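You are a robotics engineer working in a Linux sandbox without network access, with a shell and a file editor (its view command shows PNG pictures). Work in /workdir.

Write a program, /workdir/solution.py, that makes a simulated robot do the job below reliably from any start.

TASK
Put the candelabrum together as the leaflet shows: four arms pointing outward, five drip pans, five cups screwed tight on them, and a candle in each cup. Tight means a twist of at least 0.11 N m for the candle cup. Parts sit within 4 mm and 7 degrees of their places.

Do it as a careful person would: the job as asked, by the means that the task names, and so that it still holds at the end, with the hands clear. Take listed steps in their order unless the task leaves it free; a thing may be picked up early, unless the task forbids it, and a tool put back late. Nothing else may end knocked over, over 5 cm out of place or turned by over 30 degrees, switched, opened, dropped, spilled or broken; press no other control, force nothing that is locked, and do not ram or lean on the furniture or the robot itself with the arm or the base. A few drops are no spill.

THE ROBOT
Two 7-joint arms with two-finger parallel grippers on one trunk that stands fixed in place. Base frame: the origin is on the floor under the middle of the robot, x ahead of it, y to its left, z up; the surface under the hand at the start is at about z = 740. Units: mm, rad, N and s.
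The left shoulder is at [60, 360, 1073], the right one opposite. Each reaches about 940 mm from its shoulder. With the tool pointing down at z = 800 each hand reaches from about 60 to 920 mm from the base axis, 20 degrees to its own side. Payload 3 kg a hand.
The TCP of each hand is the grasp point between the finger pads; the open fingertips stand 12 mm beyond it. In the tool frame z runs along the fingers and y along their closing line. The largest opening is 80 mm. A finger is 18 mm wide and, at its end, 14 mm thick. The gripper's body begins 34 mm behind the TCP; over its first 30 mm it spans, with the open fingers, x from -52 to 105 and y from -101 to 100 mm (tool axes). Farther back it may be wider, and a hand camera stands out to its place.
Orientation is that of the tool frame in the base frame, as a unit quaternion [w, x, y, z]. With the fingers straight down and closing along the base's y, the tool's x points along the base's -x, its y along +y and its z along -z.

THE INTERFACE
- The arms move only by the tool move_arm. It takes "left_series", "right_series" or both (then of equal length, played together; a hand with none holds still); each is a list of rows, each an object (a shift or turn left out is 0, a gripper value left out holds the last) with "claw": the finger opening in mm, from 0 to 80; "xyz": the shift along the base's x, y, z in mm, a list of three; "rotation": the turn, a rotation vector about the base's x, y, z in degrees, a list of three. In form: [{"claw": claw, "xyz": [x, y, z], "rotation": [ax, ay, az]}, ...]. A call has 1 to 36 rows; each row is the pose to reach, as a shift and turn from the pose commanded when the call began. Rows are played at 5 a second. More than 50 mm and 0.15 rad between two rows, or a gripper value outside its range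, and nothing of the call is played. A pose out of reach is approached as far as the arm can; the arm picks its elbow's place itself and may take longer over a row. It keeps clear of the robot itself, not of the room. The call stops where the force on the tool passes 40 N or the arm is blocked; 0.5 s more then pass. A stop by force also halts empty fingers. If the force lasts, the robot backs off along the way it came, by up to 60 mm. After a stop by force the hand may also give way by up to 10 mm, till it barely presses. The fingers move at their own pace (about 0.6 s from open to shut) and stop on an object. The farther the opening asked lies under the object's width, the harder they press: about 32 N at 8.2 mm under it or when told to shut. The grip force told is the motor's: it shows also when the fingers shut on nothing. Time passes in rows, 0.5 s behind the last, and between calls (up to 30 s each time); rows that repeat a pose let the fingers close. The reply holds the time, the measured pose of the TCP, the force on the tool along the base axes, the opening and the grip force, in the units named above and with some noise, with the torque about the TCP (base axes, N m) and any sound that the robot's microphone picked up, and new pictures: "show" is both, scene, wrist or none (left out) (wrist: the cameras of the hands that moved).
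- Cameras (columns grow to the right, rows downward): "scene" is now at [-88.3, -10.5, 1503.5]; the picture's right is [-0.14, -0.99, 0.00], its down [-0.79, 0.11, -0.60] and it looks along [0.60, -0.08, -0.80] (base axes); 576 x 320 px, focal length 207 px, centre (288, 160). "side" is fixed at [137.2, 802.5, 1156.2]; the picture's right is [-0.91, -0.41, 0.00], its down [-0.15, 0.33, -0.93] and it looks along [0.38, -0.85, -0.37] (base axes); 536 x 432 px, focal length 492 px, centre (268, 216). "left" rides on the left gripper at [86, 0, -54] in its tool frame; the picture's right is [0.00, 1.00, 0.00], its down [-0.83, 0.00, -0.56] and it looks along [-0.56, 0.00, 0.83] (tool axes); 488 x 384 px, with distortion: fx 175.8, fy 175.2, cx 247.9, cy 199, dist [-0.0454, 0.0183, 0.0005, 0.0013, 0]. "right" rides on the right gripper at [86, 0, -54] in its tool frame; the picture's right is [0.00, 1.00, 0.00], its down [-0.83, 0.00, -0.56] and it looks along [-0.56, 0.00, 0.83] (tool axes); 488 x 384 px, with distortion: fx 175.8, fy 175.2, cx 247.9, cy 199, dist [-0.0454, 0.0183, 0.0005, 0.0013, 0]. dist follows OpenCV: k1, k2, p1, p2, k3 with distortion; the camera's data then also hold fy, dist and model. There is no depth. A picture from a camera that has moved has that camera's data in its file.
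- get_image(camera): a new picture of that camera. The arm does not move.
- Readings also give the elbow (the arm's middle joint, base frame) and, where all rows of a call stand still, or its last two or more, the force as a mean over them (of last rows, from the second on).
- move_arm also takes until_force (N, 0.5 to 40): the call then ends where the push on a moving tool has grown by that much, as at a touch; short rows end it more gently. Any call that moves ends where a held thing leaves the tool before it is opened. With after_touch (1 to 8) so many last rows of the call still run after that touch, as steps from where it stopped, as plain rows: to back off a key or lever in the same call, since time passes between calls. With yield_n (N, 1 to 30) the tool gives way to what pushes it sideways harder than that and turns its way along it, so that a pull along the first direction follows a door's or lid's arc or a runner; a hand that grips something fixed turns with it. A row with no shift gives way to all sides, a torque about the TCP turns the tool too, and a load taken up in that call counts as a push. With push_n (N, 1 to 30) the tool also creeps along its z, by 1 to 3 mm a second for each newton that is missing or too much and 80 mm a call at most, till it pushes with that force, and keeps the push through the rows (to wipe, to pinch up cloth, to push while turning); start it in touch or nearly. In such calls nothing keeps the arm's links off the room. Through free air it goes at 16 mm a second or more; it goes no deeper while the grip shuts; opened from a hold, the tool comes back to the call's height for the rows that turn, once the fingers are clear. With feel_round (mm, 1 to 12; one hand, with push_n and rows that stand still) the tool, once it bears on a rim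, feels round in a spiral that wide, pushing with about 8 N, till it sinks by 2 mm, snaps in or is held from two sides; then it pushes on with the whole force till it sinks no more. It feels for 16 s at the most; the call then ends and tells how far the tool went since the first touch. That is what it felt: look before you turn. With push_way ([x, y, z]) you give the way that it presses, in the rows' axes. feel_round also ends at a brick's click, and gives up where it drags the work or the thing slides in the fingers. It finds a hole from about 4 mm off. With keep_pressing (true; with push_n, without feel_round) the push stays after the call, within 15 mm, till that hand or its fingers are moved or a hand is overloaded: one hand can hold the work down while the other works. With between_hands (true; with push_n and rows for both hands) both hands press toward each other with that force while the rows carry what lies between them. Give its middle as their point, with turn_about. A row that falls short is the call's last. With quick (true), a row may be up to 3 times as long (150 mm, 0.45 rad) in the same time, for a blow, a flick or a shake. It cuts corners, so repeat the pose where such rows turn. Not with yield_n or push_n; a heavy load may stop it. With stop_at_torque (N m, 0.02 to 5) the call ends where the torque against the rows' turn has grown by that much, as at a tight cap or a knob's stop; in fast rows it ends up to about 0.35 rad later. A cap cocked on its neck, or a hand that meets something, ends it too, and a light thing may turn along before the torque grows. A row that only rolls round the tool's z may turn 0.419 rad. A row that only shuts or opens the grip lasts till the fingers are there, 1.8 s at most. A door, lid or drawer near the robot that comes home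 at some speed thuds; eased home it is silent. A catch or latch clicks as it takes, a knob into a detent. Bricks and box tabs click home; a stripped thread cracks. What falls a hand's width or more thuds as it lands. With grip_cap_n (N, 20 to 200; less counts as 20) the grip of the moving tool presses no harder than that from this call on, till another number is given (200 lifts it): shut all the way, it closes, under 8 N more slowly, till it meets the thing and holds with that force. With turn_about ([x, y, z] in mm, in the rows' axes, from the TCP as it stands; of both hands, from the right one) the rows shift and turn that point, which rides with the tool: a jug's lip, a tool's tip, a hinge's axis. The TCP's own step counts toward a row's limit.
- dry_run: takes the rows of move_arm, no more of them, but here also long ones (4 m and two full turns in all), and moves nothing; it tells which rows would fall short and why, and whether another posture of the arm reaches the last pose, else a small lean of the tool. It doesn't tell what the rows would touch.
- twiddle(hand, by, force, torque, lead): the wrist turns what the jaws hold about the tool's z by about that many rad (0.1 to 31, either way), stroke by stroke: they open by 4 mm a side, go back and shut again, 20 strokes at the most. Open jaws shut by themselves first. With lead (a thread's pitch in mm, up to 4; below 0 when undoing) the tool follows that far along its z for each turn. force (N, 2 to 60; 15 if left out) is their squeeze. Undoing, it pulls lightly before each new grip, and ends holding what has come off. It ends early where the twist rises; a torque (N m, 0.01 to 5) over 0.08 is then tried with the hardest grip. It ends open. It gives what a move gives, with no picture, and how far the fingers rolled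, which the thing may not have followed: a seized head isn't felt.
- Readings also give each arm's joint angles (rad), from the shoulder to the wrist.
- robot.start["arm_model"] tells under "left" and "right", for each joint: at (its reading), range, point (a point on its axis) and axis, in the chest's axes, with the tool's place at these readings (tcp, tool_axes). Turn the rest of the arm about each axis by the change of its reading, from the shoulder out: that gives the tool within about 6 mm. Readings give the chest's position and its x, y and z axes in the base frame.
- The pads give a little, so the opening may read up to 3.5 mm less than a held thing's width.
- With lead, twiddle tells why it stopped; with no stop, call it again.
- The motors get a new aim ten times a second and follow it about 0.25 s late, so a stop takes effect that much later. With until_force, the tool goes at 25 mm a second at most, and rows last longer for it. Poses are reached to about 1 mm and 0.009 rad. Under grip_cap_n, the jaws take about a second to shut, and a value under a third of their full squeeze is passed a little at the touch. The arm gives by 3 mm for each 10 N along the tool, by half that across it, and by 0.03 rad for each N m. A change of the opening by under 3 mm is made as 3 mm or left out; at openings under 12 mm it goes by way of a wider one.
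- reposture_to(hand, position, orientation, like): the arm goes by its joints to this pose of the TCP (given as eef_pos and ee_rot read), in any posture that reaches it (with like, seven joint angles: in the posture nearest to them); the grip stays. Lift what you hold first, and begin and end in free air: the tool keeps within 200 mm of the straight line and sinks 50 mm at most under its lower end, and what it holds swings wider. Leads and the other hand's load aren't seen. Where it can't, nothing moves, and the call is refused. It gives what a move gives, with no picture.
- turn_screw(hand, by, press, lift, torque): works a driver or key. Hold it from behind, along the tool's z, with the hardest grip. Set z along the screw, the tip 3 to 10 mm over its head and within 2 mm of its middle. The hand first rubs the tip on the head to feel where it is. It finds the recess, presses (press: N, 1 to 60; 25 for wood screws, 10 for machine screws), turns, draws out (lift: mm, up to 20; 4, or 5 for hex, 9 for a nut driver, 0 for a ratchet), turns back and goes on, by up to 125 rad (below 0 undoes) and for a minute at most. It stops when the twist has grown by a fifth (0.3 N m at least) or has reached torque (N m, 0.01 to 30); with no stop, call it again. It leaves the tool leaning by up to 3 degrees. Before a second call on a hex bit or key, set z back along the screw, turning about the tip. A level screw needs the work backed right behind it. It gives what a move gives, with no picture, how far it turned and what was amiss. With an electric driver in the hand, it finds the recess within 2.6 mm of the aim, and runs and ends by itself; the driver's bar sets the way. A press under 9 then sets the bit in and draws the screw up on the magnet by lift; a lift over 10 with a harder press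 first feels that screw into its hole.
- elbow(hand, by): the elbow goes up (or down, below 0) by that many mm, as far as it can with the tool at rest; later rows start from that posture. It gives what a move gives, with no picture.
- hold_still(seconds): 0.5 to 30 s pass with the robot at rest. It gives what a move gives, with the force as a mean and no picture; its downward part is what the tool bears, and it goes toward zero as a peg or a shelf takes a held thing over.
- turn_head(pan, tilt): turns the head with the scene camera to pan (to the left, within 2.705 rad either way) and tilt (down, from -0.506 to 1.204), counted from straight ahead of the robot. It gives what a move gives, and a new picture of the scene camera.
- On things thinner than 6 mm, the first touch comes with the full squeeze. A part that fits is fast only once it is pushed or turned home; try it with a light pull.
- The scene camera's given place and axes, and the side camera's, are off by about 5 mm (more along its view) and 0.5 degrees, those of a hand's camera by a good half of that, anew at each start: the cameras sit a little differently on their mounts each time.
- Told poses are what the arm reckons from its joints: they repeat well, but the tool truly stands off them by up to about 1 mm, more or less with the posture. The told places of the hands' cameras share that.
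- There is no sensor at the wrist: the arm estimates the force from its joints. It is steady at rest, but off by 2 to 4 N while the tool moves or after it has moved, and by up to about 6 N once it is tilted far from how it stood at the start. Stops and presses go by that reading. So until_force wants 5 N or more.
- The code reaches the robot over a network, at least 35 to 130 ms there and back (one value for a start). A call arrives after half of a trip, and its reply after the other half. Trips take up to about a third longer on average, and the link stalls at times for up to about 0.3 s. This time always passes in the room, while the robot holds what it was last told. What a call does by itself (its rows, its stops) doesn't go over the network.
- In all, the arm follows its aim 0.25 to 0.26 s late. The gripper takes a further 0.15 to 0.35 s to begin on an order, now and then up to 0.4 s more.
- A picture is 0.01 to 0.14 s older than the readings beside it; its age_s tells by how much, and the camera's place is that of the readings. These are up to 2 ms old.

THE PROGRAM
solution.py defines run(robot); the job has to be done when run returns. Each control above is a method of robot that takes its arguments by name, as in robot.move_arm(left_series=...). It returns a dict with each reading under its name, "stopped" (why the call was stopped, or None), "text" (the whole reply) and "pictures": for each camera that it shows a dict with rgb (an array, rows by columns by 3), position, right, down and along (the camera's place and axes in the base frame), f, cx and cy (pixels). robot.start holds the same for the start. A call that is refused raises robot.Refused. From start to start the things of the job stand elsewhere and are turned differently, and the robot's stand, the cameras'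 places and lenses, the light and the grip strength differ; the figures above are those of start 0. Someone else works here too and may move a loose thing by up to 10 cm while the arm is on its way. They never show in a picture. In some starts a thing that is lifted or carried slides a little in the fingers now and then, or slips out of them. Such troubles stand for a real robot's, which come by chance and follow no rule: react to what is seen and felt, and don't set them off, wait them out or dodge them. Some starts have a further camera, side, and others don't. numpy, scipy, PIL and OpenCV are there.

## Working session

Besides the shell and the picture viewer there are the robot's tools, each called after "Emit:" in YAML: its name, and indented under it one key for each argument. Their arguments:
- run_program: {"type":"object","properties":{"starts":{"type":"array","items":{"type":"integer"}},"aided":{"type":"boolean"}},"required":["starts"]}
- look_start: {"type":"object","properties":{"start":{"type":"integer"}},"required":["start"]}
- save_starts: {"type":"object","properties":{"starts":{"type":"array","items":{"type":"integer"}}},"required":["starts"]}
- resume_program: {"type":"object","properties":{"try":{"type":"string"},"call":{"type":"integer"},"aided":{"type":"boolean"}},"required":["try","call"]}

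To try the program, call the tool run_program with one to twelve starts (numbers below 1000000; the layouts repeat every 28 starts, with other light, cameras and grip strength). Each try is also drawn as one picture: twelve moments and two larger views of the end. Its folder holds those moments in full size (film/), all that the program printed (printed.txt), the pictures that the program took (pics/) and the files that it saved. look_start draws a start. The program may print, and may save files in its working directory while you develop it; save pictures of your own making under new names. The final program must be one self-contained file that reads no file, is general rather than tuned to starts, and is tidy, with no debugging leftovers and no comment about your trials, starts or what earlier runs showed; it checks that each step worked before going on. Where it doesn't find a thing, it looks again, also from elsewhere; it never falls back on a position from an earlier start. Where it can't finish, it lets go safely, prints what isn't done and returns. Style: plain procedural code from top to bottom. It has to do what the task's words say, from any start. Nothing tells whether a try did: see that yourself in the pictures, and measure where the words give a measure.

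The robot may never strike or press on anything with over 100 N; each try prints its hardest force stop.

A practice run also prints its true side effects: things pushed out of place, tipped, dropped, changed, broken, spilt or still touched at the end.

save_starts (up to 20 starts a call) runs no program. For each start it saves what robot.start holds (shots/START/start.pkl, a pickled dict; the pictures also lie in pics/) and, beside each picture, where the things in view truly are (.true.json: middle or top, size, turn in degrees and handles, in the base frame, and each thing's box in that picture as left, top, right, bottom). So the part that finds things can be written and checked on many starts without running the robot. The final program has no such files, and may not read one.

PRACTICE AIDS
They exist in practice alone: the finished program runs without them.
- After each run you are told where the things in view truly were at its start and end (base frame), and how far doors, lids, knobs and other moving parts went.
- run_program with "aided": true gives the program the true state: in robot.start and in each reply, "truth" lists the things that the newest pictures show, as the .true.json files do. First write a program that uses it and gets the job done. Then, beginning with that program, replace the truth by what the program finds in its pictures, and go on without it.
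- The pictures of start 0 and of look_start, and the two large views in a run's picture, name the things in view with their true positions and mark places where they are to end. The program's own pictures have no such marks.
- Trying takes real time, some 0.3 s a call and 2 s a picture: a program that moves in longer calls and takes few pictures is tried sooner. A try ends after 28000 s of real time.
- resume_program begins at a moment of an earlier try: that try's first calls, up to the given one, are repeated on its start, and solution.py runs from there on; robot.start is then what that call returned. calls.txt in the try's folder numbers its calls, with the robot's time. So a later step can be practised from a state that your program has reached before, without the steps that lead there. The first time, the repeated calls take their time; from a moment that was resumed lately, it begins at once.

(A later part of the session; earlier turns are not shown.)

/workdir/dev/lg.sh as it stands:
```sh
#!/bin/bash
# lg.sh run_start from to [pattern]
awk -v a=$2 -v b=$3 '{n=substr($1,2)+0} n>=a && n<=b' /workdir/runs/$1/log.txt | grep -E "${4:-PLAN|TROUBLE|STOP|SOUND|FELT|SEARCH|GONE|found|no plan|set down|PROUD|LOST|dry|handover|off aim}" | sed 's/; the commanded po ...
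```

View /workdir/view/a.png

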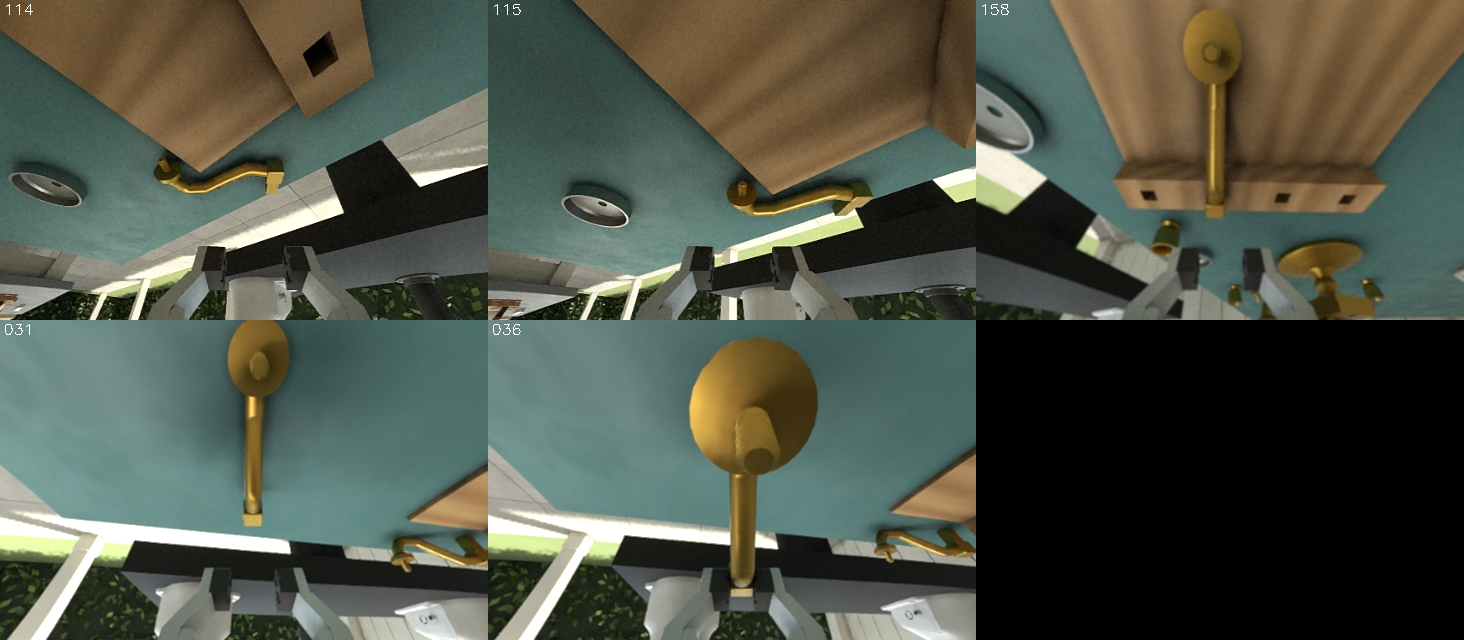

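```bash
cd /workdir && W=330 dev/lg.sh 017_start1 123 123 dry; grep -h " dry " runs/017_*/log.txt | sed 's/.*(row [0-9]*: //; s/(1 is.*short by/|/; s/[0-9.]* mm and//' | cut -c1-40 | sort | uniq -c | sort -rn | head -8; W=150 dev/lg.sh 017_start21 28 800 "PLAN|TROUBLE|STOP move.*(block|force on)|SOUND|GONE|found|handover|TORQUE" | head -90; grep TORQUE runs/017_start2[01]/log.txt | cut -c1-500
```

```text
[123 350] dry 6 (797.6 -133.8 777.4 yaw -39 tilt 18 lean 0) right hand would fall short: row 5, 6 (row 5: joint 7 at its end (1 is at the shoulder); short by 7.0 mm and 1.204 rad; another posture of the arm reaches the last pose)
      5 joint 2, 7 at its end |  0.384 rad; anot
      3 joint 7 at its end |  1.03 rad; another 
      3 joint 7 at its end |  0.977 rad; another
      2 joint 7 at its end |  1.326 rad; another
      2 joint 7 at its end |  1.204 rad; another
      2 joint 7 at its end |  1.117 rad; another
      2 joint 7 at its end |  1.047 rad; another
      2 joint 7 at its end |  0.873 rad; another
[41 107] PLAN arm(677.6 165.8 740.7 yaw -5.4 sl 2.0) m0.61 c0.82 left (679.9 165.6 778.0 yaw -5 tilt 12 lean 0) -> None (429.3 207.1 777.4 yaw -120 ti
[59 150] PLAN arm(431.3 209.4 741.3 yaw -120.3 sl 2.3) m0.65 c0.83 right (429.2 205.3 778.5 yaw 60 tilt 18 lean 0) -> 2 (527.8 -217.5 839.4 yaw 45 til
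[68 173] TROUBLE TUMBLED arm
[89 254] found arm(384.0 173.6 742.9 yaw -124.5 sl 80.6) m0.49 c0.85
[97 262] PLAN arm(384.0 173.6 742.9 yaw -124.5 sl 80.6) m0.49 c0.85 right (362.0 82.1 756.2 yaw 146 tilt 18 lean 0) -> None (404.1 188.7 775.1 yaw -14
[106 289] TROUBLE the right hand fell short of its aim
[108 292] TROUBLE the right hand fell short of its aim
[126 341] PLAN arm(450.7 274.3 737.2 yaw -90.8 sl 0.3) m0.54 c0.94 right (450.6 270.9 774.5 yaw 89 tilt 18 lean 0) -> 1 (528.2 -182.7 839.3 yaw -45 ti
[145 383] PLAN arm(632.6 -93.4 740.0 yaw 73.8 sl 2.0) m0.48 c0.83 left (633.8 -89.2 777.2 yaw -106 tilt 18 lean 0) -> 0 (561.8 -182.3 839.3 yaw -135 t
[154 406] TROUBLE TUMBLED arm
[170 458] PLAN arm(634.3 -137.7 740.2 yaw 3.0 sl 2.0) m0.59 c0.92 right (638.3 -137.5 777.6 yaw 3 tilt -12 lean 0) -> 0 (562.2 -183.3 839.4 yaw 45 til
[221 554] PLAN pan(562.9 232.1 740.4 yaw 0.0 sl 0.0) m0.68 c0.77 left (562.9 232.1 754.0 yaw -60 tilt 0 lean 0) -> 1 (467.8 -122.3 847.9 yaw -85 tilt 
[233 591] handover 47.7 [-1.0, -3.7, 0.1] [0.33, 0.08, 0.0, 2.395, 1.834, 1.372, -3.286] [0.37, 0.105, 0.03, 2.361, 1.89, 1.325, -1.723]
[239 614] TROUBLE TUMBLED pan
[248 651] found pan(402.7 168.7 744.8 yaw -0.2 sl 9.0) m0.48 c0.86
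[250 651] PLAN pan(402.7 168.7 744.8 yaw -0.2 sl 9.0) m0.48 c0.86 left (402.6 166.8 755.7 yaw -75 tilt -12 lean 0) -> 1 (468.2 -122.5 845.3 yaw -20 ti
[254 665] TROUBLE the hand met something on its way down to the pan
[264 693] PLAN pan(403.0 172.1 748.9 yaw -0.6 sl 15.1) m0.41 c0.84 left (402.8 169.7 759.6 yaw -60 tilt -12 lean 0) -> 1 (468.7 -122.0 845.2 yaw -46 t
[268 703] TROUBLE the hand met something on its way down to the pan
[277 730] PLAN pan(515.1 130.4 740.6 yaw 0.0 sl 0.0) m0.61 c0.88 right (515.5 132.1 755.6 yaw 75 tilt -12 lean 0) -> 0 (623.9 -121.4 849.3 yaw 60 tilt
[279 738] refresh pan(515.6 131.1 740.6 yaw 0.0 sl 0.0) m0.45 c0.42 by [0.56 0.66 0.05] GONE 
[279 738] TROUBLE the pan isn't where it was
[290 786] found pan(573.5 152.7 740.0 yaw 0.0 sl 0.0) m0.66 c0.98
[290 786] found arm(425.8 148.8 741.0 yaw 138.5 sl 76.8) m0.45 c0.87
[297 802] PLAN pan(573.5 152.7 740.0 yaw 0.0 sl 0.0) m0.66 c0.98 left (573.5 152.7 754.0 yaw -120 tilt 0 lean 0) -> 1 (467.7 -122.4 848.3 yaw -85 tilt
[314 838] PLAN pan(725.8 2.6 740.1 yaw 0.0 sl 0.0) m0.67 c0.80 right (721.8 3.7 756.6 yaw 165 tilt -24 lean 0) -> 0 (625.7 -119.3 850.8 yaw 50 tilt -2
[327 881] handover 49.2 [1.3, -1.0, 2.0] [2.032, -1.271, -1.51, 2.468, 0.939, 0.295, -3.079] [0.288, 0.154, 0.127, 2.159, 1.403, 1.278, -1.436]
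[333 903] TROUBLE TUMBLED pan
[344 944] found pan(540.4 165.5 739.9 yaw 0.0 sl 0.0) m0.50 c0.96
[346 944] PLAN pan(540.4 165.5 739.9 yaw 0.0 sl 0.0) m0.50 c0.96 left (540.9 163.7 755.6 yaw -75 tilt -12 lean 0) -> 0 (621.3 -123.2 850.0 yaw -170 ti
[386 1013] TROUBLE the pan won't go into its place
[403 1060] PLAN pan(531.7 164.7 746.9 yaw 75.5 sl 13.1) m0.37 c0.77 right (529.5 165.3 757.6 yaw 135 tilt -12 lean 0) -> 0 (623.8 -122.6 845.3 yaw 86 
[424 1104] TROUBLE the pan doesn't sit in its place
[435 1146] found pan(607.8 -139.8 739.9 yaw 0.0 sl 0.0) m0.68 c0.92
[440 1159] PLAN pan(364.9 -105.6 740.3 yaw 0.0 sl 0.0) m0.68 c0.82 right (364.0 -104.0 755.6 yaw 120 tilt -12 lean 0) -> 0 (623.9 -121.2 849.6 yaw 65 
[459 1204] PLAN cup(624.9 -307.5 740.0 yaw 0.0 sl 0.0) m0.79 c0.89 right (624.9 -307.5 766.0 yaw 105 tilt 0 lean 0) -> 0 (622.3 -122.4 862.3 yaw 50 ti
[467 1226] TROUBLE the right hand fell short of its aim
[480 1257] PLAN cup(675.0 0.1 740.3 yaw -90.0 sl 0.2) m0.79 c0.97 right (674.9 0.1 766.3 yaw 30 tilt 0 lean 0) -> 1 (468.2 -122.6 862.3 yaw 135 tilt 0
[532 1450] TORQUE [(0, -0.02), (0.3, -0.03), (0.6, -0.09), (1, -0.08), (1.5, -0.19), (2, -0.12), (3, -0.16), (4, -0.17), (6, -0.25), (8, -0.3), (11, -
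[536 1454] PLAN cup(651.8 -370.5 740.4 yaw 0.0 sl 0.0) m0.76 c0.97 right (651.8 -370.5 766.4 yaw 45 tilt 0 lean 0) -> 0 (622.4 -122.5 862.3 yaw 50 til
[548 1489] handover 27.9 [1.2, -0.5, 3.2] [2.051, -1.4, -1.515, 2.487, 0.67, 0.208, -2.885] [0.424, 0.117, -0.003, 2.344, 1.902, 1.309, -1.717]
[554 1513] TROUBLE TUMBLED cup
[564 1554] found cup(674.4 -0.0 773.6 yaw 0.0 sl 180.0) m0.69 c0.84
[568 1562] PLAN cup(674.4 -0.0 773.6 yaw 0.0 sl 180.0) m0.69 c0.84 right (674.4 -0.0 755.6 yaw 30 tilt 0 lean 0) -> None (674.4 -0.0 805.6 yaw 30 tilt
[575 1580] TROUBLE the part isn't in the fingers
[586 1626] found cup(641.5 68.5 752.1 yaw 131.3 sl 84.8) m0.60 c0.86
[591 1637] PLAN cup(641.5 68.5 752.1 yaw 131.3 sl 84.8) m0.60 c0.86 left (625.8 83.9 758.1 yaw -46 tilt 0 lean 6) -> 0 (625.0 -119.4 858.7 yaw 59 tilt
[623 1806] PLAN candle(379.0 -577.8 744.8 yaw 0.0 sl 0.0) m0.60 c0.93 right (379.7 -577.4 816.7 yaw 30 tilt -12 lean 0) -> 0 (623.9 -121.9 922.2 yaw 7
[633 1838] TROUBLE TUMBLED candle
[642 1876] found candle(656.5 7.9 749.5 yaw 64.0 sl 89.9) m0.75 c0.89
[647 1887] PLAN candle(656.5 7.9 749.5 yaw 64.0 sl 89.9) m0.75 c0.89 right (721.5 -12.2 754.0 yaw -17 tilt 0 lean 0) -> 0 (626.2 -126.6 918.3 yaw 124 
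[656 1918] TROUBLE the place for the candle isn't where it was
[673 1965] PLAN candle(607.9 0.4 749.6 yaw -74.0 sl 89.5) m0.89 c0.97 left (677.0 0.2 755.6 yaw -0 tilt -12 lean 0) -> 0 (620.4 -118.5 919.5 yaw -53 t
[682 1988] TROUBLE the left hand fell short of its aim
[697 2027] PLAN candle(607.1 -0.1 746.3 yaw -54.3 sl 88.2) m0.86 c0.93 right (676.6 -0.1 755.6 yaw -180 tilt 12 lean 0) -> 1 (464.5 -115.9 920.0 yaw 1
[706 2052] TROUBLE the place for the candle isn't where it was
[720 2088] PLAN candle(431.8 -586.4 745.0 yaw 0.0 sl 0.0) m0.88 c0.84 right (431.8 -586.4 817.0 yaw 30 tilt 0 lean 0) -> 1 (467.7 -122.4 922.3 yaw 105
[737 2123] PLAN candle(482.7 -596.4 745.8 yaw -0.0 sl 0.5) m0.82 c0.94 right (483.1 -596.0 817.8 yaw 0 tilt 0 lean 0) -> 0 (623.7 -122.9 922.3 yaw 65 
[746 2148] TROUBLE the right hand fell short of its aim
[761 2188] PLAN candle(539.5 165.1 740.3 yaw 60.0 sl 0.2) m0.89 c0.96 left (539.3 165.9 812.2 yaw -60 tilt 12 lean 0) -> 0 (623.6 -121.6 922.2 yaw -95
runs/017_start20/log.txt:[363 1102] TORQUE [(0, 0.24), (0.3, 0.26), (0.6, 0.17), (1, 0.0), (1.5, -0.02), (2, -0.17), (3, -0.13), (4, -0.15), (6, -0.14), (8, -0.13), (11, 0.06), (15, 0.01), (20, 0.1), (30, 0.05), (20, 0.11), (15, 0.18), (11, 0.32), (8, 0.15), (6, 0.24), (4, 0.05), (2, 0.24), (0, 0.22), (-2, 0.34), (-4, 0.37)]
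runs/017_start21/log.txt:[532 1450] TORQUE [(0, -0.02), (0.3, -0.03), (0.6, -0.09), (1, -0.08), (1.5, -0.19), (2, -0.12), (3, -0.16), (4, -0.17), (6, -0.25), (8, -0.3), (11, -0.22), (15, -0.12), (20, -0.05), (30, 0.03), (20, 0.03), (15, 0.15), (11, 0.2), (8, 0.18), (6, 0.04), (4, 0.03), (2, 0.22), (0, 0.32), (-2, 0.25), (-4, 0.33)]
```

```bash
cd /workdir && wc -l src/* && cat src/a_head.py src/b_shapes.py
```

```text
   69 src/a_head.py
  114 src/b_shapes.py
  173 src/c_vision.py
  167 src/d_find.py
  110 src/e_move.py
  214 src/f_plan.py
  236 src/g_see.py
  363 src/h_job.py
 1446 total
"""Puts the candelabrum together: four arms, five drip pans, five cups, five candles.

Lengths are in mm and angles in degrees. A pose is a 4 x 4 matrix in the base frame.
A thing is a dict with its kind and its pose; `job` holds all that is known so far.
"""
import re
from contextlib import suppress
from itertools import product

import cv2
import numpy as np
from scipy.spatial import cKDTree
from scipy.spatial.transform import Rotation

TABLE = 740.0
UP = np.array([0.0, 0.0, 1.0])
HANDS = ("left", "right")
SIDE = {"left": 1, "right": -1}


# ---------------------------------------------------------------- poses

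def turn(x=0.0, y=0.0, z=0.0):
    """The pose that turns by this rotation vector."""
    pose = np.eye(4)
    pose[:3, :3] = cv2.Rodrigues(np.radians([x, y, z], dtype=float))[0]
    return pose


def shift(x=0.0, y=0.0, z=0.0):
    pose = np.eye(4)
    pose[:3, 3] = x, y, z
    return pose


def inverse(pose):
    return np.linalg.inv(pose)


def apply(pose, points):
    return np.asarray(points, float) @ pose[:3, :3].T + pose[:3, 3]


def length(vectors):
    return np.linalg.norm(vectors, axis=-1)


def unit(vectors):
    return vectors / np.maximum(length(vectors), 1e-9)[..., None]


def heading(vector):
    return np.degrees(np.arctan2(vector[1], vector[0]))


def wrap(angle):
    return (angle + 180) % 360 - 180


def turn_between(first, second):
    """The rotation vector, in base axes, that takes the first pose's turn to the second's."""
    return Rotation.from_matrix(second[:3, :3] @ first[:3, :3].T).as_rotvec(degrees=True)


def slant(pose):
    """How far the z axis of a pose leans from upright."""
    return np.degrees(np.arccos(np.clip(pose[2, 2], -1, 1)))


# ---------------------------------------------------------------- shapes

BLOCK_TOP = 82.0        # the face of the foot that has the sockets
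SOCKET_OUT = 21.0
PEG_LENGTH = 20.0
DROOP = 1.1             # of an arm in its socket
ARM_SEAT = (88.0, 0.0, 34.0)    # the collar that bears a pan, on an arm and on the foot
FOOT_SEAT = (0.0, 0.0, 122.0)
STUD_HEIGHT = 12.0
PAN_FLOOR = 2.0
CUP_FLOOR = 14.0
CUP_HEIGHT = 34.0
THREAD = 3.0            # how far a cup is screwed down
ARM_PATH = [(6, 29), (22.3, 32.5), (38.8, 22.4), (60.8, 7.2), (79.3, 6.6), (87, 17.6), (88, 26)]


def lathe(profile, at=(0, 0, 0), sides=32):
    """Rings of a turned piece from (radius, height) pairs, listed upward on its outside."""
    angle = np.arange(sides) * 2 * np.pi / sides
    return np.array([np.c_[r * np.cos(angle), r * np.sin(angle), np.full(sides, z)] for r, z in profile]) + at


def prism(sections):
    """Rings of a piece from rectangular sections (x from, x to, y from, y to, z), closed at its ends."""
    rings = np.array([[(x1, y1, z), (x0, y1, z), (x0, y0, z), (x1, y0, z)] for x0, x1, y0, y1, z in sections], float)
    return np.array([0 * rings[0] + rings[0].mean(0), *rings, 0 * rings[0] + rings[-1].mean(0)])


def square(profile, at=(0, 0, 0)):
    return prism([(-half, half, -half, half, z) for half, z in profile]) + at


def tube(path, radius, sides=20):
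    """Rings of a bent tube from (x, z) points along its middle."""
    middle = np.array([(x, 0, z) for x, z in path], float)
    ahead = unit(np.diff(middle, axis=0))
    ahead = unit(np.vstack([ahead[:1], ahead]) + np.vstack([ahead, ahead[-1:]]))
    angle = np.arange(sides)[:, None] * 2 * np.pi / sides
    across = np.array([0.0, 1.0, 0.0])
    return np.array([m + radius * (np.cos(angle) * across + np.sin(angle) * np.cross(a, across))
                     for m, a in zip(middle, ahead)])


def make_shape(pieces, spacing=1.5):
    """Triangles of these pieces, and points along their edges with the two faces that meet there."""
    triangles, edges = [], []
    for rings in pieces:
        onward = np.roll(rings, -1, axis=1)
        normal = unit(np.cross(onward[1:] - rings[:-1], rings[1:] - onward[:-1]))
        triangles += [np.stack([rings[:-1], onward[:-1], onward[1:]], 2).reshape(-1, 3, 3),
                      np.stack([rings[:-1], onward[1:], rings[1:]], 2).reshape(-1, 3, 3)]
        edges += [np.stack([rings[1:-1], onward[1:-1], normal[:-1], normal[1:]], 2).reshape(-1, 4, 3),
                  np.stack([rings[:-1], rings[1:], normal, np.roll(normal, 1, axis=1)], 2).reshape(-1, 4, 3)]
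    edges = np.vstack(edges)
    edges = edges[length(edges[:, 1] - edges[:, 0]) > 0.2]
    span = edges[:, 1] - edges[:, 0]
    count = np.ceil(length(span) / spacing).astype(int)
    of = np.repeat(np.arange(len(edges)), count)
    along = np.concatenate([(np.arange(n) + 0.5) / n for n in count])
    points = edges[of, 0] + along[:, None] * span[of]
    skin = points[np.unique(np.round(points / 4), axis=0, return_index=True)[1]]
    return {"pieces": pieces, "triangles": np.vstack(triangles), "points": points, "tangents": unit(span)[of],
            "lengths": (length(span) / count)[of], "faces": edges[of, 2:],
            "sharp": (edges[of, 2] * edges[of, 3]).sum(1) < 0.5, "cloud": skin,
            "core": np.array([skin[near].mean(0) for near in cKDTree(skin).query_ball_point(skin, 12)])}


def collar_and_stud(seat):
    return lathe([(0, -9), (5.5, -9), (11, -4), (11, 0), (3, 0), (3, 11), (2, STUD_HEIGHT), (0, STUD_HEIGHT)], seat)


def fingers_shape(gap):
    """Both fingers and the gripper's body in the tool frame, a little oversize."""
    pieces = [prism([(-32, 32, -105, 105, -75), (-22, 22, -105, 105, -33)])]
    sections = [(13, 8, 44, -36), (13, 8, 32, -22), (10, 7, 16, -7), (10, -0.5, 16, -6.5), (10, -0.5, 15, 13)]
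    for side in (1, -1):
        pieces.append(prism([(-x, x, *sorted([side * (gap / 2 + a), side * (gap / 2 + b)]), z)
                             for x, a, b, z in sections]))
    return make_shape(pieces, 50)


SHAPES = {
    "foot": make_shape([
        lathe([(0, 0), (61.1, 0), (61.1, 9), (20, 16), (8, 28), (13, 34), (13, 46), (8, 53), (8, 62)], sides=64),
        square([(31, 62), (31, BLOCK_TOP)]),
        lathe([(8, BLOCK_TOP), (8, 102), (10.5, 107), (6, 118)]),
        collar_and_stud(FOOT_SEAT),
        *[square([(5, 0), (5, 0.1)], apply(turn(z=a), (SOCKET_OUT, 0, BLOCK_TOP)))[1:] for a in (0, 90, 180, 270)]]),
    "arm": make_shape([
        square([(4, 0), (5, 1.3), (5, PEG_LENGTH), (6.6, PEG_LENGTH), (6.6, 35.5)]),
        tube(ARM_PATH, 5.3),
        collar_and_stud(ARM_SEAT)]),
    "pan": make_shape([
        lathe([(3.5, 0), (22.2, 0), (25, 12), (23, 12), (20.5, 3.5), (18, PAN_FLOOR), (3.5, PAN_FLOOR), (3.5, 0)],
              sides=48)]),
    "cup": make_shape([
        lathe([(3.3, 10), (3.3, 0), (12, 0), (12, 2.7), (8, 6), (8, 8.8), (13.2, 12.3), (13.8, 27), (16, CUP_HEIGHT),
               (12.3, CUP_HEIGHT), (10.6, 24), (10.6, 17), (8, CUP_FLOOR), (0, CUP_FLOOR)])]),
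    "candle": make_shape([lathe([(0, 0), (9, 0), (10, 3), (10, 81.8), (4, 90), (0, 90.5)])]),
    "rack": make_shape([lathe([(11, 0), (16, 0), (16, 15), (11, 15), (11, 0)], sides=12)]),
    "leaflet": make_shape([prism([(0.576 * z, 0.576 * z + 4, -210, 210, z) for z in np.linspace(0, 257, 18)])], 10),
}
COLOURS = {"foot": "brass", "arm": "brass", "pan": "pale", "cup": "brass", "candle": "pale", "leaflet": "paper"}
# The ways in which each kind can rest on the table, the upright one first.
RESTS = {
    "foot": [np.eye(4)],
    "leaflet": [np.eye(4)],
    "arm": [turn(y=2)] + [shift(z=4.6) @ turn(y=-0.6) @ turn(x=side * 79) for side in (1, -1)],
    "pan": [np.eye(4), shift(z=12) @ turn(x=180)],
    "cup": [np.eye(4), shift(z=CUP_HEIGHT) @ turn(x=180), shift(-16, 0, 14) @ turn(y=90)],
    "candle": [shift(z=5), shift(-45, 0, 10) @ turn(y=90)],
}
```

```bash
cd /workdir && cat src/c_vision.py src/d_find.py
```

```text
# ---------------------------------------------------------------- pictures

def ramp(values, low, high):
    return np.clip((values - low) / (high - low), 0, 1)


def make_view(picture, tool, gap, camera):
    """An undistorted hand picture, with maps of what is table, brass, wood and pale in it.

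    `camera` holds what has been learnt about this camera: the table's tint and its mount's error."""
    lens = np.array([[picture["f"], 0, picture["cx"]], [0, picture.get("fy", picture["f"]), picture["cy"]], [0, 0, 1]])
    size = picture["rgb"].shape[1::-1]
    maps = cv2.initUndistortRectifyMap(lens, np.array(picture.get("dist", np.zeros(5))), None, lens, size, cv2.CV_32F)
    rgb = cv2.remap(picture["rgb"].astype(np.float32), *maps, cv2.INTER_CUBIC, borderMode=cv2.BORDER_REPLICATE)
    light = cv2.GaussianBlur((np.maximum(rgb, 0) / 255) ** 2.2, (0, 0), 0.5)
    rgb = np.maximum(cv2.GaussianBlur(rgb, (0, 0), 0.6), 0)
    tint = -np.diff(np.log(rgb + 6), axis=2)
    if "tint" not in camera:
        lit = tint[rgb[..., 1] > 40]
        camera["tint"] = np.median(lit[lit[:, 0] < np.percentile(lit[:, 0], 5) + 0.12], axis=0)
    red, yellow = np.moveaxis(tint - camera["tint"], 2, 0)
    other = ramp(red + 0.4 * np.maximum(yellow, 0), 0.1, 0.2)
    brass = ramp(yellow - 0.6 * np.clip(red, 0.2, 0.7), 0.0, 0.16)
    wood = (1 - brass) * ramp(red + yellow, 0.55, 0.7)
    told = np.eye(4)
    told[:3] = np.column_stack([picture[name] for name in ("right", "down", "along", "position")])
    return {"rgb": rgb, "lens": lens, "size": size, "told": told, "camera": camera, "tool": tool,
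            "fingers": (fingers_shape(gap), tool), "table": 1 - other, "brass": brass, "wood": wood,
            "pale": other * (1 - brass - wood), "paper": other, "light": light}


def camera_pose(view):
    return view["told"] @ view["camera"]["error"]


def project(view, points):
    """Pixels and depths of points given in the base frame."""
    seen = apply(inverse(camera_pose(view)), points)
    depth = np.maximum(seen[..., 2], 5.0)
    return seen[..., :2] / depth[..., None] * np.diag(view["lens"])[:2] + view["lens"][:2, 2], depth


def in_picture(view, pixels, margin=4):
    return ((pixels > margin) & (pixels < np.array(view["size"]) - 1 - margin)).all(-1)


def silhouette(view, bodies):
    """The mask that these (shape, pose) pairs cover in the picture."""
    mask = np.zeros(view["size"][::-1], np.uint8)
    for shape, pose in bodies:
        for rings in shape["pieces"]:
            pixels, depth = project(view, apply(pose, rings))
            pixels = np.round(8 * pixels).astype(np.int32)
            for i in range(len(rings) - 1):
                if depth[i:i + 2].max() > 10:
                    cv2.fillConvexPoly(mask, cv2.convexHull(pixels[i:i + 2].reshape(-1, 2)), 1, shift=3)
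    return mask


def grown(mask, pixels):
    return cv2.dilate(mask, cv2.getStructuringElement(cv2.MORPH_ELLIPSE, (2 * pixels + 1,) * 2))


def hidden(view, points, bodies):
    """Which of the points lie behind one of the bodies."""
    eye = camera_pose(view)[:3, 3]
    rays = (points - eye).astype(np.float32)
    slack = (1 - 0.8 / length(rays))[:, None]
    behind = np.zeros(len(points), bool)
    for shape, pose in bodies:
        a, b, c = np.moveaxis(apply(pose, shape["triangles"]) - eye, 1, 0)
        normal = np.cross(b - a, c - a)
        offset = (normal * a).sum(1)
        front = offset < -1e-6
        a, b, c, normal, offset = (v[front].astype(np.float32) for v in (a, b, c, normal, offset))
        hit = slack * (rays @ normal.T) < offset
        for one, two in ((a, b), (b, c), (c, a)):
            hit &= rays @ np.cross(one, two - one).T <= 0
        behind |= hit.any(1)
    return behind


def visible_edges(view, shape, pose, others):
    """Points on the outline and the sharp edges that this view shows, with picture normals and weights."""
    towards = unit(apply(inverse(pose), camera_pose(view)[:3, 3]) - shape["points"])
    facing = (shape["faces"] * towards[:, None]).sum(2) > 0
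    keep = np.flatnonzero((facing[:, 0] != facing[:, 1]) | (shape["sharp"] & facing.any(1)))
    points = apply(pose, shape["points"][keep])
    pixels, depth = project(view, points)
    along = project(view, points + 0.1 * shape["tangents"][keep] @ pose[:3, :3].T)[0] - pixels
    weight = np.minimum(10 * length(along) * shape["lengths"][keep], 3.0)
    good = in_picture(view, pixels) & (depth > 20) & ~hidden(view, points, [(shape, pose), view["fingers"], *others])
    return points[good], unit(along[good])[:, ::-1] * (1, -1), weight[good]


def small_move(change):
    return shift(*change[:3]) @ turn(*change[3:])


def edge_evidence(views, shape, pose, frame, others, offsets):
    """For each visible edge point: the picture's edge strength at these offsets across it, its weight,
    and how far it moves for a small move of the thing (in `frame`) or of the camera on its mount."""
    strengths, weights, slopes = [np.zeros((0, len(offsets)))], [np.zeros(0)], [np.zeros((0, 12))]
    for view in views:
        points, across, weight = visible_edges(view, shape, pose, others)
        if not len(points):
            continue
        pixels = project(view, points)[0]
        lines = [(pixels[:, None] + (offsets[:, None] + side) * across[:, None]).astype(np.float32)
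                 for side in (-0.6, 0.6)]
        before, after = (cv2.remap(view["light"], line, None, cv2.INTER_CUBIC, borderMode=cv2.BORDER_REPLICATE)
                         for line in lines)
        moves = [axes @ small_move(sign * 0.1 * step) @ inverse(axes)
                 for axes, sign in ((frame, 1), (camera_pose(view), -1)) for step in np.eye(6)]
        slopes.append(np.column_stack([10 * ((project(view, apply(move, points))[0] - pixels) * across).sum(1)
                                       for move in moves]))
        step = after - before
        step = cv2.GaussianBlur(length(step - 0.6 * step.mean(2, keepdims=True)), (5, 1), 1.2)
        peak = (step > np.roll(step, 1, 1)) & (step >= np.roll(step, -1, 1))
        peak[:, [0, -1]] = False
        contrast = step / (length(after + before) + 0.06)
        strengths.append(peak * contrast ** 2 / (contrast ** 2 + 0.025 ** 2))
        weights.append(weight)
    return np.vstack(strengths), np.concatenate(weights), np.vstack(slopes)


def best_jump(peaks, weight, offsets, slope, start, count):
    """The change, in units of the doubt, that lays the most edge points on picture edges; from so many guesses."""
    trial = np.random.default_rng(0).normal(size=(count, len(start))) * np.linspace(0, 1.5, count)[:, None]
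    squares = (slope[:, :, None] * slope[:, None]).reshape(len(slope), -1)
    for tolerance in (2.5, 1.7, 1.2, 1.0, 0.8, 0.7, 0.6, 0.6)[3 * (count == 1):]:
        bell = np.exp(-0.5 * ((offsets[:, None] - offsets) / tolerance) ** 2) + 1e-12
        at = np.arange(len(peaks)), np.searchsorted(offsets[:-1] + 0.125, trial @ slope.T)
        mass = (peaks @ bell)[at] + 1e-9
        trust = weight * np.minimum(mass, 1)
        best = np.argmax(trust.sum(1) - 0.5 * ((start + trial) ** 2).sum(1))
        pull = (trust * (peaks * offsets @ bell)[at] / mass) @ slope - start
        stiffness = (trust @ squares).reshape(count, len(start), -1) + np.eye(len(start))
        trial = np.linalg.solve(stiffness, pull[..., None])[..., 0]
    return trial[best], trust[best].sum() / weight.sum()


def fit(views, kind, pose, spread, others=(), frame=None, mount=(0, 0)):
    """Moves a thing's pose till its edges lie on the edges in the pictures.

    `spread` is the doubt in its shift and turn along the axes of `frame` (its own if left out).
    With `mount`, the doubt in the camera's shift and turn, that camera's error is corrected too.
    Returns the pose and the share of the visible edges that were met."""
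    frame = pose if frame is None else frame
    doubt = np.r_[spread, np.repeat(mount, 3)].astype(float)
    free = doubt > 0
    camera = views[0]["camera"]
    first, error = pose, camera["error"]
    state, change = np.zeros(free.sum()), np.zeros(12)
    for reach, count in ((26, 120), (10, 40), (3, 1)):
        offsets = np.arange(-reach, reach + 0.01, 0.25)
        peaks, weight, slope = edge_evidence(views, SHAPES[kind], pose, pose @ inverse(first) @ frame, others, offsets)
        if weight.sum() < 15:
            return first, 0.0
        step, met = best_jump(peaks, weight, offsets, slope[:, free] * doubt[free], state, count)
        state += step
        change[free] = state * doubt[free]
        pose = frame @ small_move(change[:6]) @ inverse(frame) @ first
        camera["error"] = error @ small_move(change[6:])
    return pose, met


def wary_fit(views, kind, pose, usual, rare, others, frame):
    """Fits with the usual doubt and with the large one of a rare case, which has to do clearly better to count."""
    near, far = (fit(views, kind, pose, spread, list(map(body, others)), frame) for spread in (usual, rare))
    return far if far[1] > near[1] + 0.05 else near


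# ---------------------------------------------------------------- finding things on the table

def body(thing):
    return SHAPES[thing["kind"]], thing["pose"]


def cloud(thing):
    return apply(thing["pose"], SHAPES[thing["kind"]]["cloud"])


def middle(thing):
    points = cloud(thing)
    return (points.min(0) + points.max(0)) / 2


def table_grid(low, high, step):
    x, y = np.meshgrid(np.arange(low[0], high[0], step), np.arange(low[1], high[1], step))
    return np.c_[x.ravel(), y.ravel(), np.full(x.size, TABLE)]


def colour_maps(views, colour, known):
    """Each view's map of a colour, not a number where the hand or a known thing covers it."""
    return [np.where(grown(silhouette(view, [view["fingers"], *map(body, known)]), 2), np.nan, view[colour])
            for view in views]


def colour_at(views, maps, points):
    """The mean and the least value that the maps show at these points; near views count more."""
    total, weights, least = np.zeros(points.shape[:-1]), np.zeros(points.shape[:-1]), np.full(points.shape[:-1], np.nan)
    for view, values in zip(views, maps):
        pixels = project(view, points)[0]
        inside = in_picture(view, pixels)
        pixels = np.where(inside[..., None], pixels + 0.5, 0).astype(int)
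        value = np.where(inside, values[pixels[..., 1], pixels[..., 0]], np.nan)
        weight = np.isfinite(value) / ((points - view["told"][:3, 3]) ** 2).sum(-1)
        total, weights, least = total + weight * np.nan_to_num(value), weights + weight, np.fmin(least, value)
    return np.where(weights > 0, total / np.maximum(weights, 1e-12), 0.3), np.nan_to_num(least, nan=0.3)


def thinned(points, count):
    """So many of the points, spread out evenly."""
    chosen, gap = [0], length(points - points[0])
    while len(chosen) < count:
        chosen.append(gap.argmax())
        gap = np.minimum(gap, length(points - points[chosen[-1]]))
    return points[chosen]


def probe_points(kind, rest):
    """Points inside a thing that rests in this way, and points close beside it."""
    if kind == "leaflet":
        inner = [(0.58 * z + 6, y, z) for z in (3, 30, 80) for y in np.linspace(-202, 202, 7)]
        outer = [(-8, y, 0) for y in np.linspace(-202, 202, 7)] + [(x, y, 0) for x in (5, 15, 30) for y in (-218, 218)]
        return np.array(inner), np.array(outer)
    skin, core = apply(rest, SHAPES[kind]["cloud"]), apply(rest, SHAPES[kind]["core"])
    around = table_grid(skin.min(0) - 12, skin.max(0) + 12, 1.5)[:, :2]
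    gap = cKDTree(skin[:, :2]).query(around)[0]
    beyond = length(around) > 20 if kind == "pan" else length(around) > 62 if kind == "foot" else True
    around = around[(gap > 6) & (gap < 8) & beyond & (length(around) > 8)]
    nearest = cKDTree(skin[:, :2]).query(around, 4)[1]
    return thinned(core, 30), thinned(np.c_[around, skin[nearest, 2].mean(1)], 24)


def candidates(views, maps, kind, rest, spots, count):
    """Rough poses, among these spots, at which the colours agree with such a thing."""
    inner, outer = probe_points(kind, rest)
    yaws = range(0, 360, 8) if kind == "arm" else range(0, 360, 15) if abs(rest[2, 2]) < 0.5 else [0]
    yaws = {"foot": range(0, 90, 10), "leaflet": range(-45, 46, 3)}.get(kind, yaws)
    anchor = inner[np.argsort(length(inner[:, :2]))[:3]] if len(yaws) > 1 else inner[:6]
    spots = spots[colour_at(views, maps, spots[:, None] + anchor)[0].mean(1) > 0.3]
    if not len(spots):
        return []
    scores = np.zeros((len(yaws), len(spots)))
    for score, yaw in zip(scores, yaws):
        likely = colour_at(views, maps, spots[:, None] + apply(turn(z=yaw), inner[:5]))[0].mean(1) > 0.35
        places = spots[likely, None]
        score[likely] = (colour_at(views, maps, places + apply(turn(z=yaw), inner))[0].mean(1)
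                         - colour_at(views, maps, places + apply(turn(z=yaw), outer))[1].mean(1))
    poses = []
    while len(poses) < count and scores.max() > 0.35:
        i, j = np.unravel_index(scores.argmax(), scores.shape)
        poses.append(shift(*spots[j]) @ turn(z=yaws[i]) @ rest)
        scores[np.ix_(abs(wrap(np.array(yaws) - yaws[i])) < 50, length(spots - spots[j]) < 25)] = 0
    return poses


def nearest_views(views, kind, pose, count=3):
    """The views that show this thing largest and least cut off."""
    points = apply(pose, SHAPES[kind]["cloud"][::12])
    worth = []
    for view in views:
        seen = in_picture(view, project(view, points)[0]) & ~hidden(view, points, [view["fingers"]])
        worth.append(seen.mean() ** 3 / length(points.mean(0) - view["told"][:3, 3]))
    return [views[i] for i in np.argsort(worth)[::-1][:count]]


def colour_match(views, kind, pose, known):
    """How well this thing's colour fills its outline and stays within it: 1 at best."""
    fill, spill = [np.zeros(0)], [np.zeros(1)]
    for view in views:
        mask = silhouette(view, [(SHAPES[kind], pose)])
        free = grown(silhouette(view, [view["fingers"], *map(body, known)]), 1) == 0
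        band = int(np.clip(1200 / length(pose[:3, 3] - view["told"][:3, 3]), 3, 9))
        fill.append(view[COLOURS[kind]][(mask > 0) & free])
        spill.append(view[COLOURS[kind]][(grown(mask, band + 1) > grown(mask, 1)) & free])
    fill = np.concatenate(fill)
    return fill.mean() - np.concatenate(spill).mean() if len(fill) > 25 else 0.0


def settle(views, kind, pose, known):
    """A thing that rests on the table or on something low, its pose fitted to the pictures and rated."""
    views = nearest_views(views, kind, pose)
    lying = abs(pose[2, 2]) < 0.5
    spin = 8 if kind == "foot" or lying else 3 if kind in ("arm", "leaflet") else 0
    usual, rare = [3, 3, 1, 2, 2, spin] if lying else [3, 3, 0.3, 0, 0, spin], [4, 4, 4, 3, 3, spin]
    if kind in ("foot", "leaflet"):
        usual, rare = [3, 3, 0, 0, 0, spin], [6, 6, 0, 0, 0, spin]
    if kind == "candle" and not lying:
        known = known + [{"kind": "rack", "pose": pose}]
    pose, met = wary_fit(views, kind, pose, usual, rare, known, shift(*middle({"kind": kind, "pose": pose})))
    return {"kind": kind, "pose": pose, "met": met, "match": colour_match(views, kind, pose, known)}


def overlap(one, two):
    if "leaflet" in (one["kind"], two["kind"]):
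        leaflet, thing = (one, two) if one["kind"] == "leaflet" else (two, one)
        x, y, _ = apply(inverse(leaflet["pose"]), middle(thing))
        return x > 0 and abs(y) < 215
    small, large = sorted((cloud(one), cloud(two)), key=len)
    return (cKDTree(large).query(small)[0] < 6).mean() > 0.25


def find(views, wanted, known, low=(230, -820), high=(1010, 620), fallen=False):
    """The best things of the wanted kinds (kind: how many) in a stretch of the table, beside the known ones."""
    rated = []
    for kind, count in wanted.items():
        maps = colour_maps(views, COLOURS[kind], known)
        spots = table_grid(low, high, 8 if kind in ("foot", "leaflet") else 4)
        for rest in RESTS[kind] if fallen else RESTS[kind][:1]:
            for pose in candidates(views, maps, kind, rest, spots, 2 * count + 2):
                near = [other for other in known if length(middle(other) - pose[:3, 3]) < 220]
                rated.append(settle(views, kind, pose, near))
    found = []
    for thing in sorted(rated, key=lambda thing: -thing["met"] - thing["match"]):
        room = sum(other["kind"] == thing["kind"] for other in found) < wanted[thing["kind"]]
        if room and believable(thing) and not any(overlap(thing, other) for other in known + found):
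            found.append(thing)
    return found


def believable(thing):
    return thing["match"] > 0.45 and thing["met"] > 0.25 or thing["match"] > 0.15 and thing["met"] > 0.65


def off_table_points(views, known):
    """Points at the table's height where no bare table is seen: beyond its edges, or under something unknown."""
    grid = table_grid((230, -600), (900, 600), 10)
    return grid[colour_at(views, colour_maps(views, "table", known), grid)[0] < 0.25]


def wood_points(views):
    """Points that may lie in the wooden jig and rack."""
    grid = table_grid((230, -820), (1010, 620), 6)
    points = np.vstack([grid + height * UP for height in (5, 16, 26)])
    return points[colour_at(views, colour_maps(views, "wood", []), points)[0] > 0.7]
```

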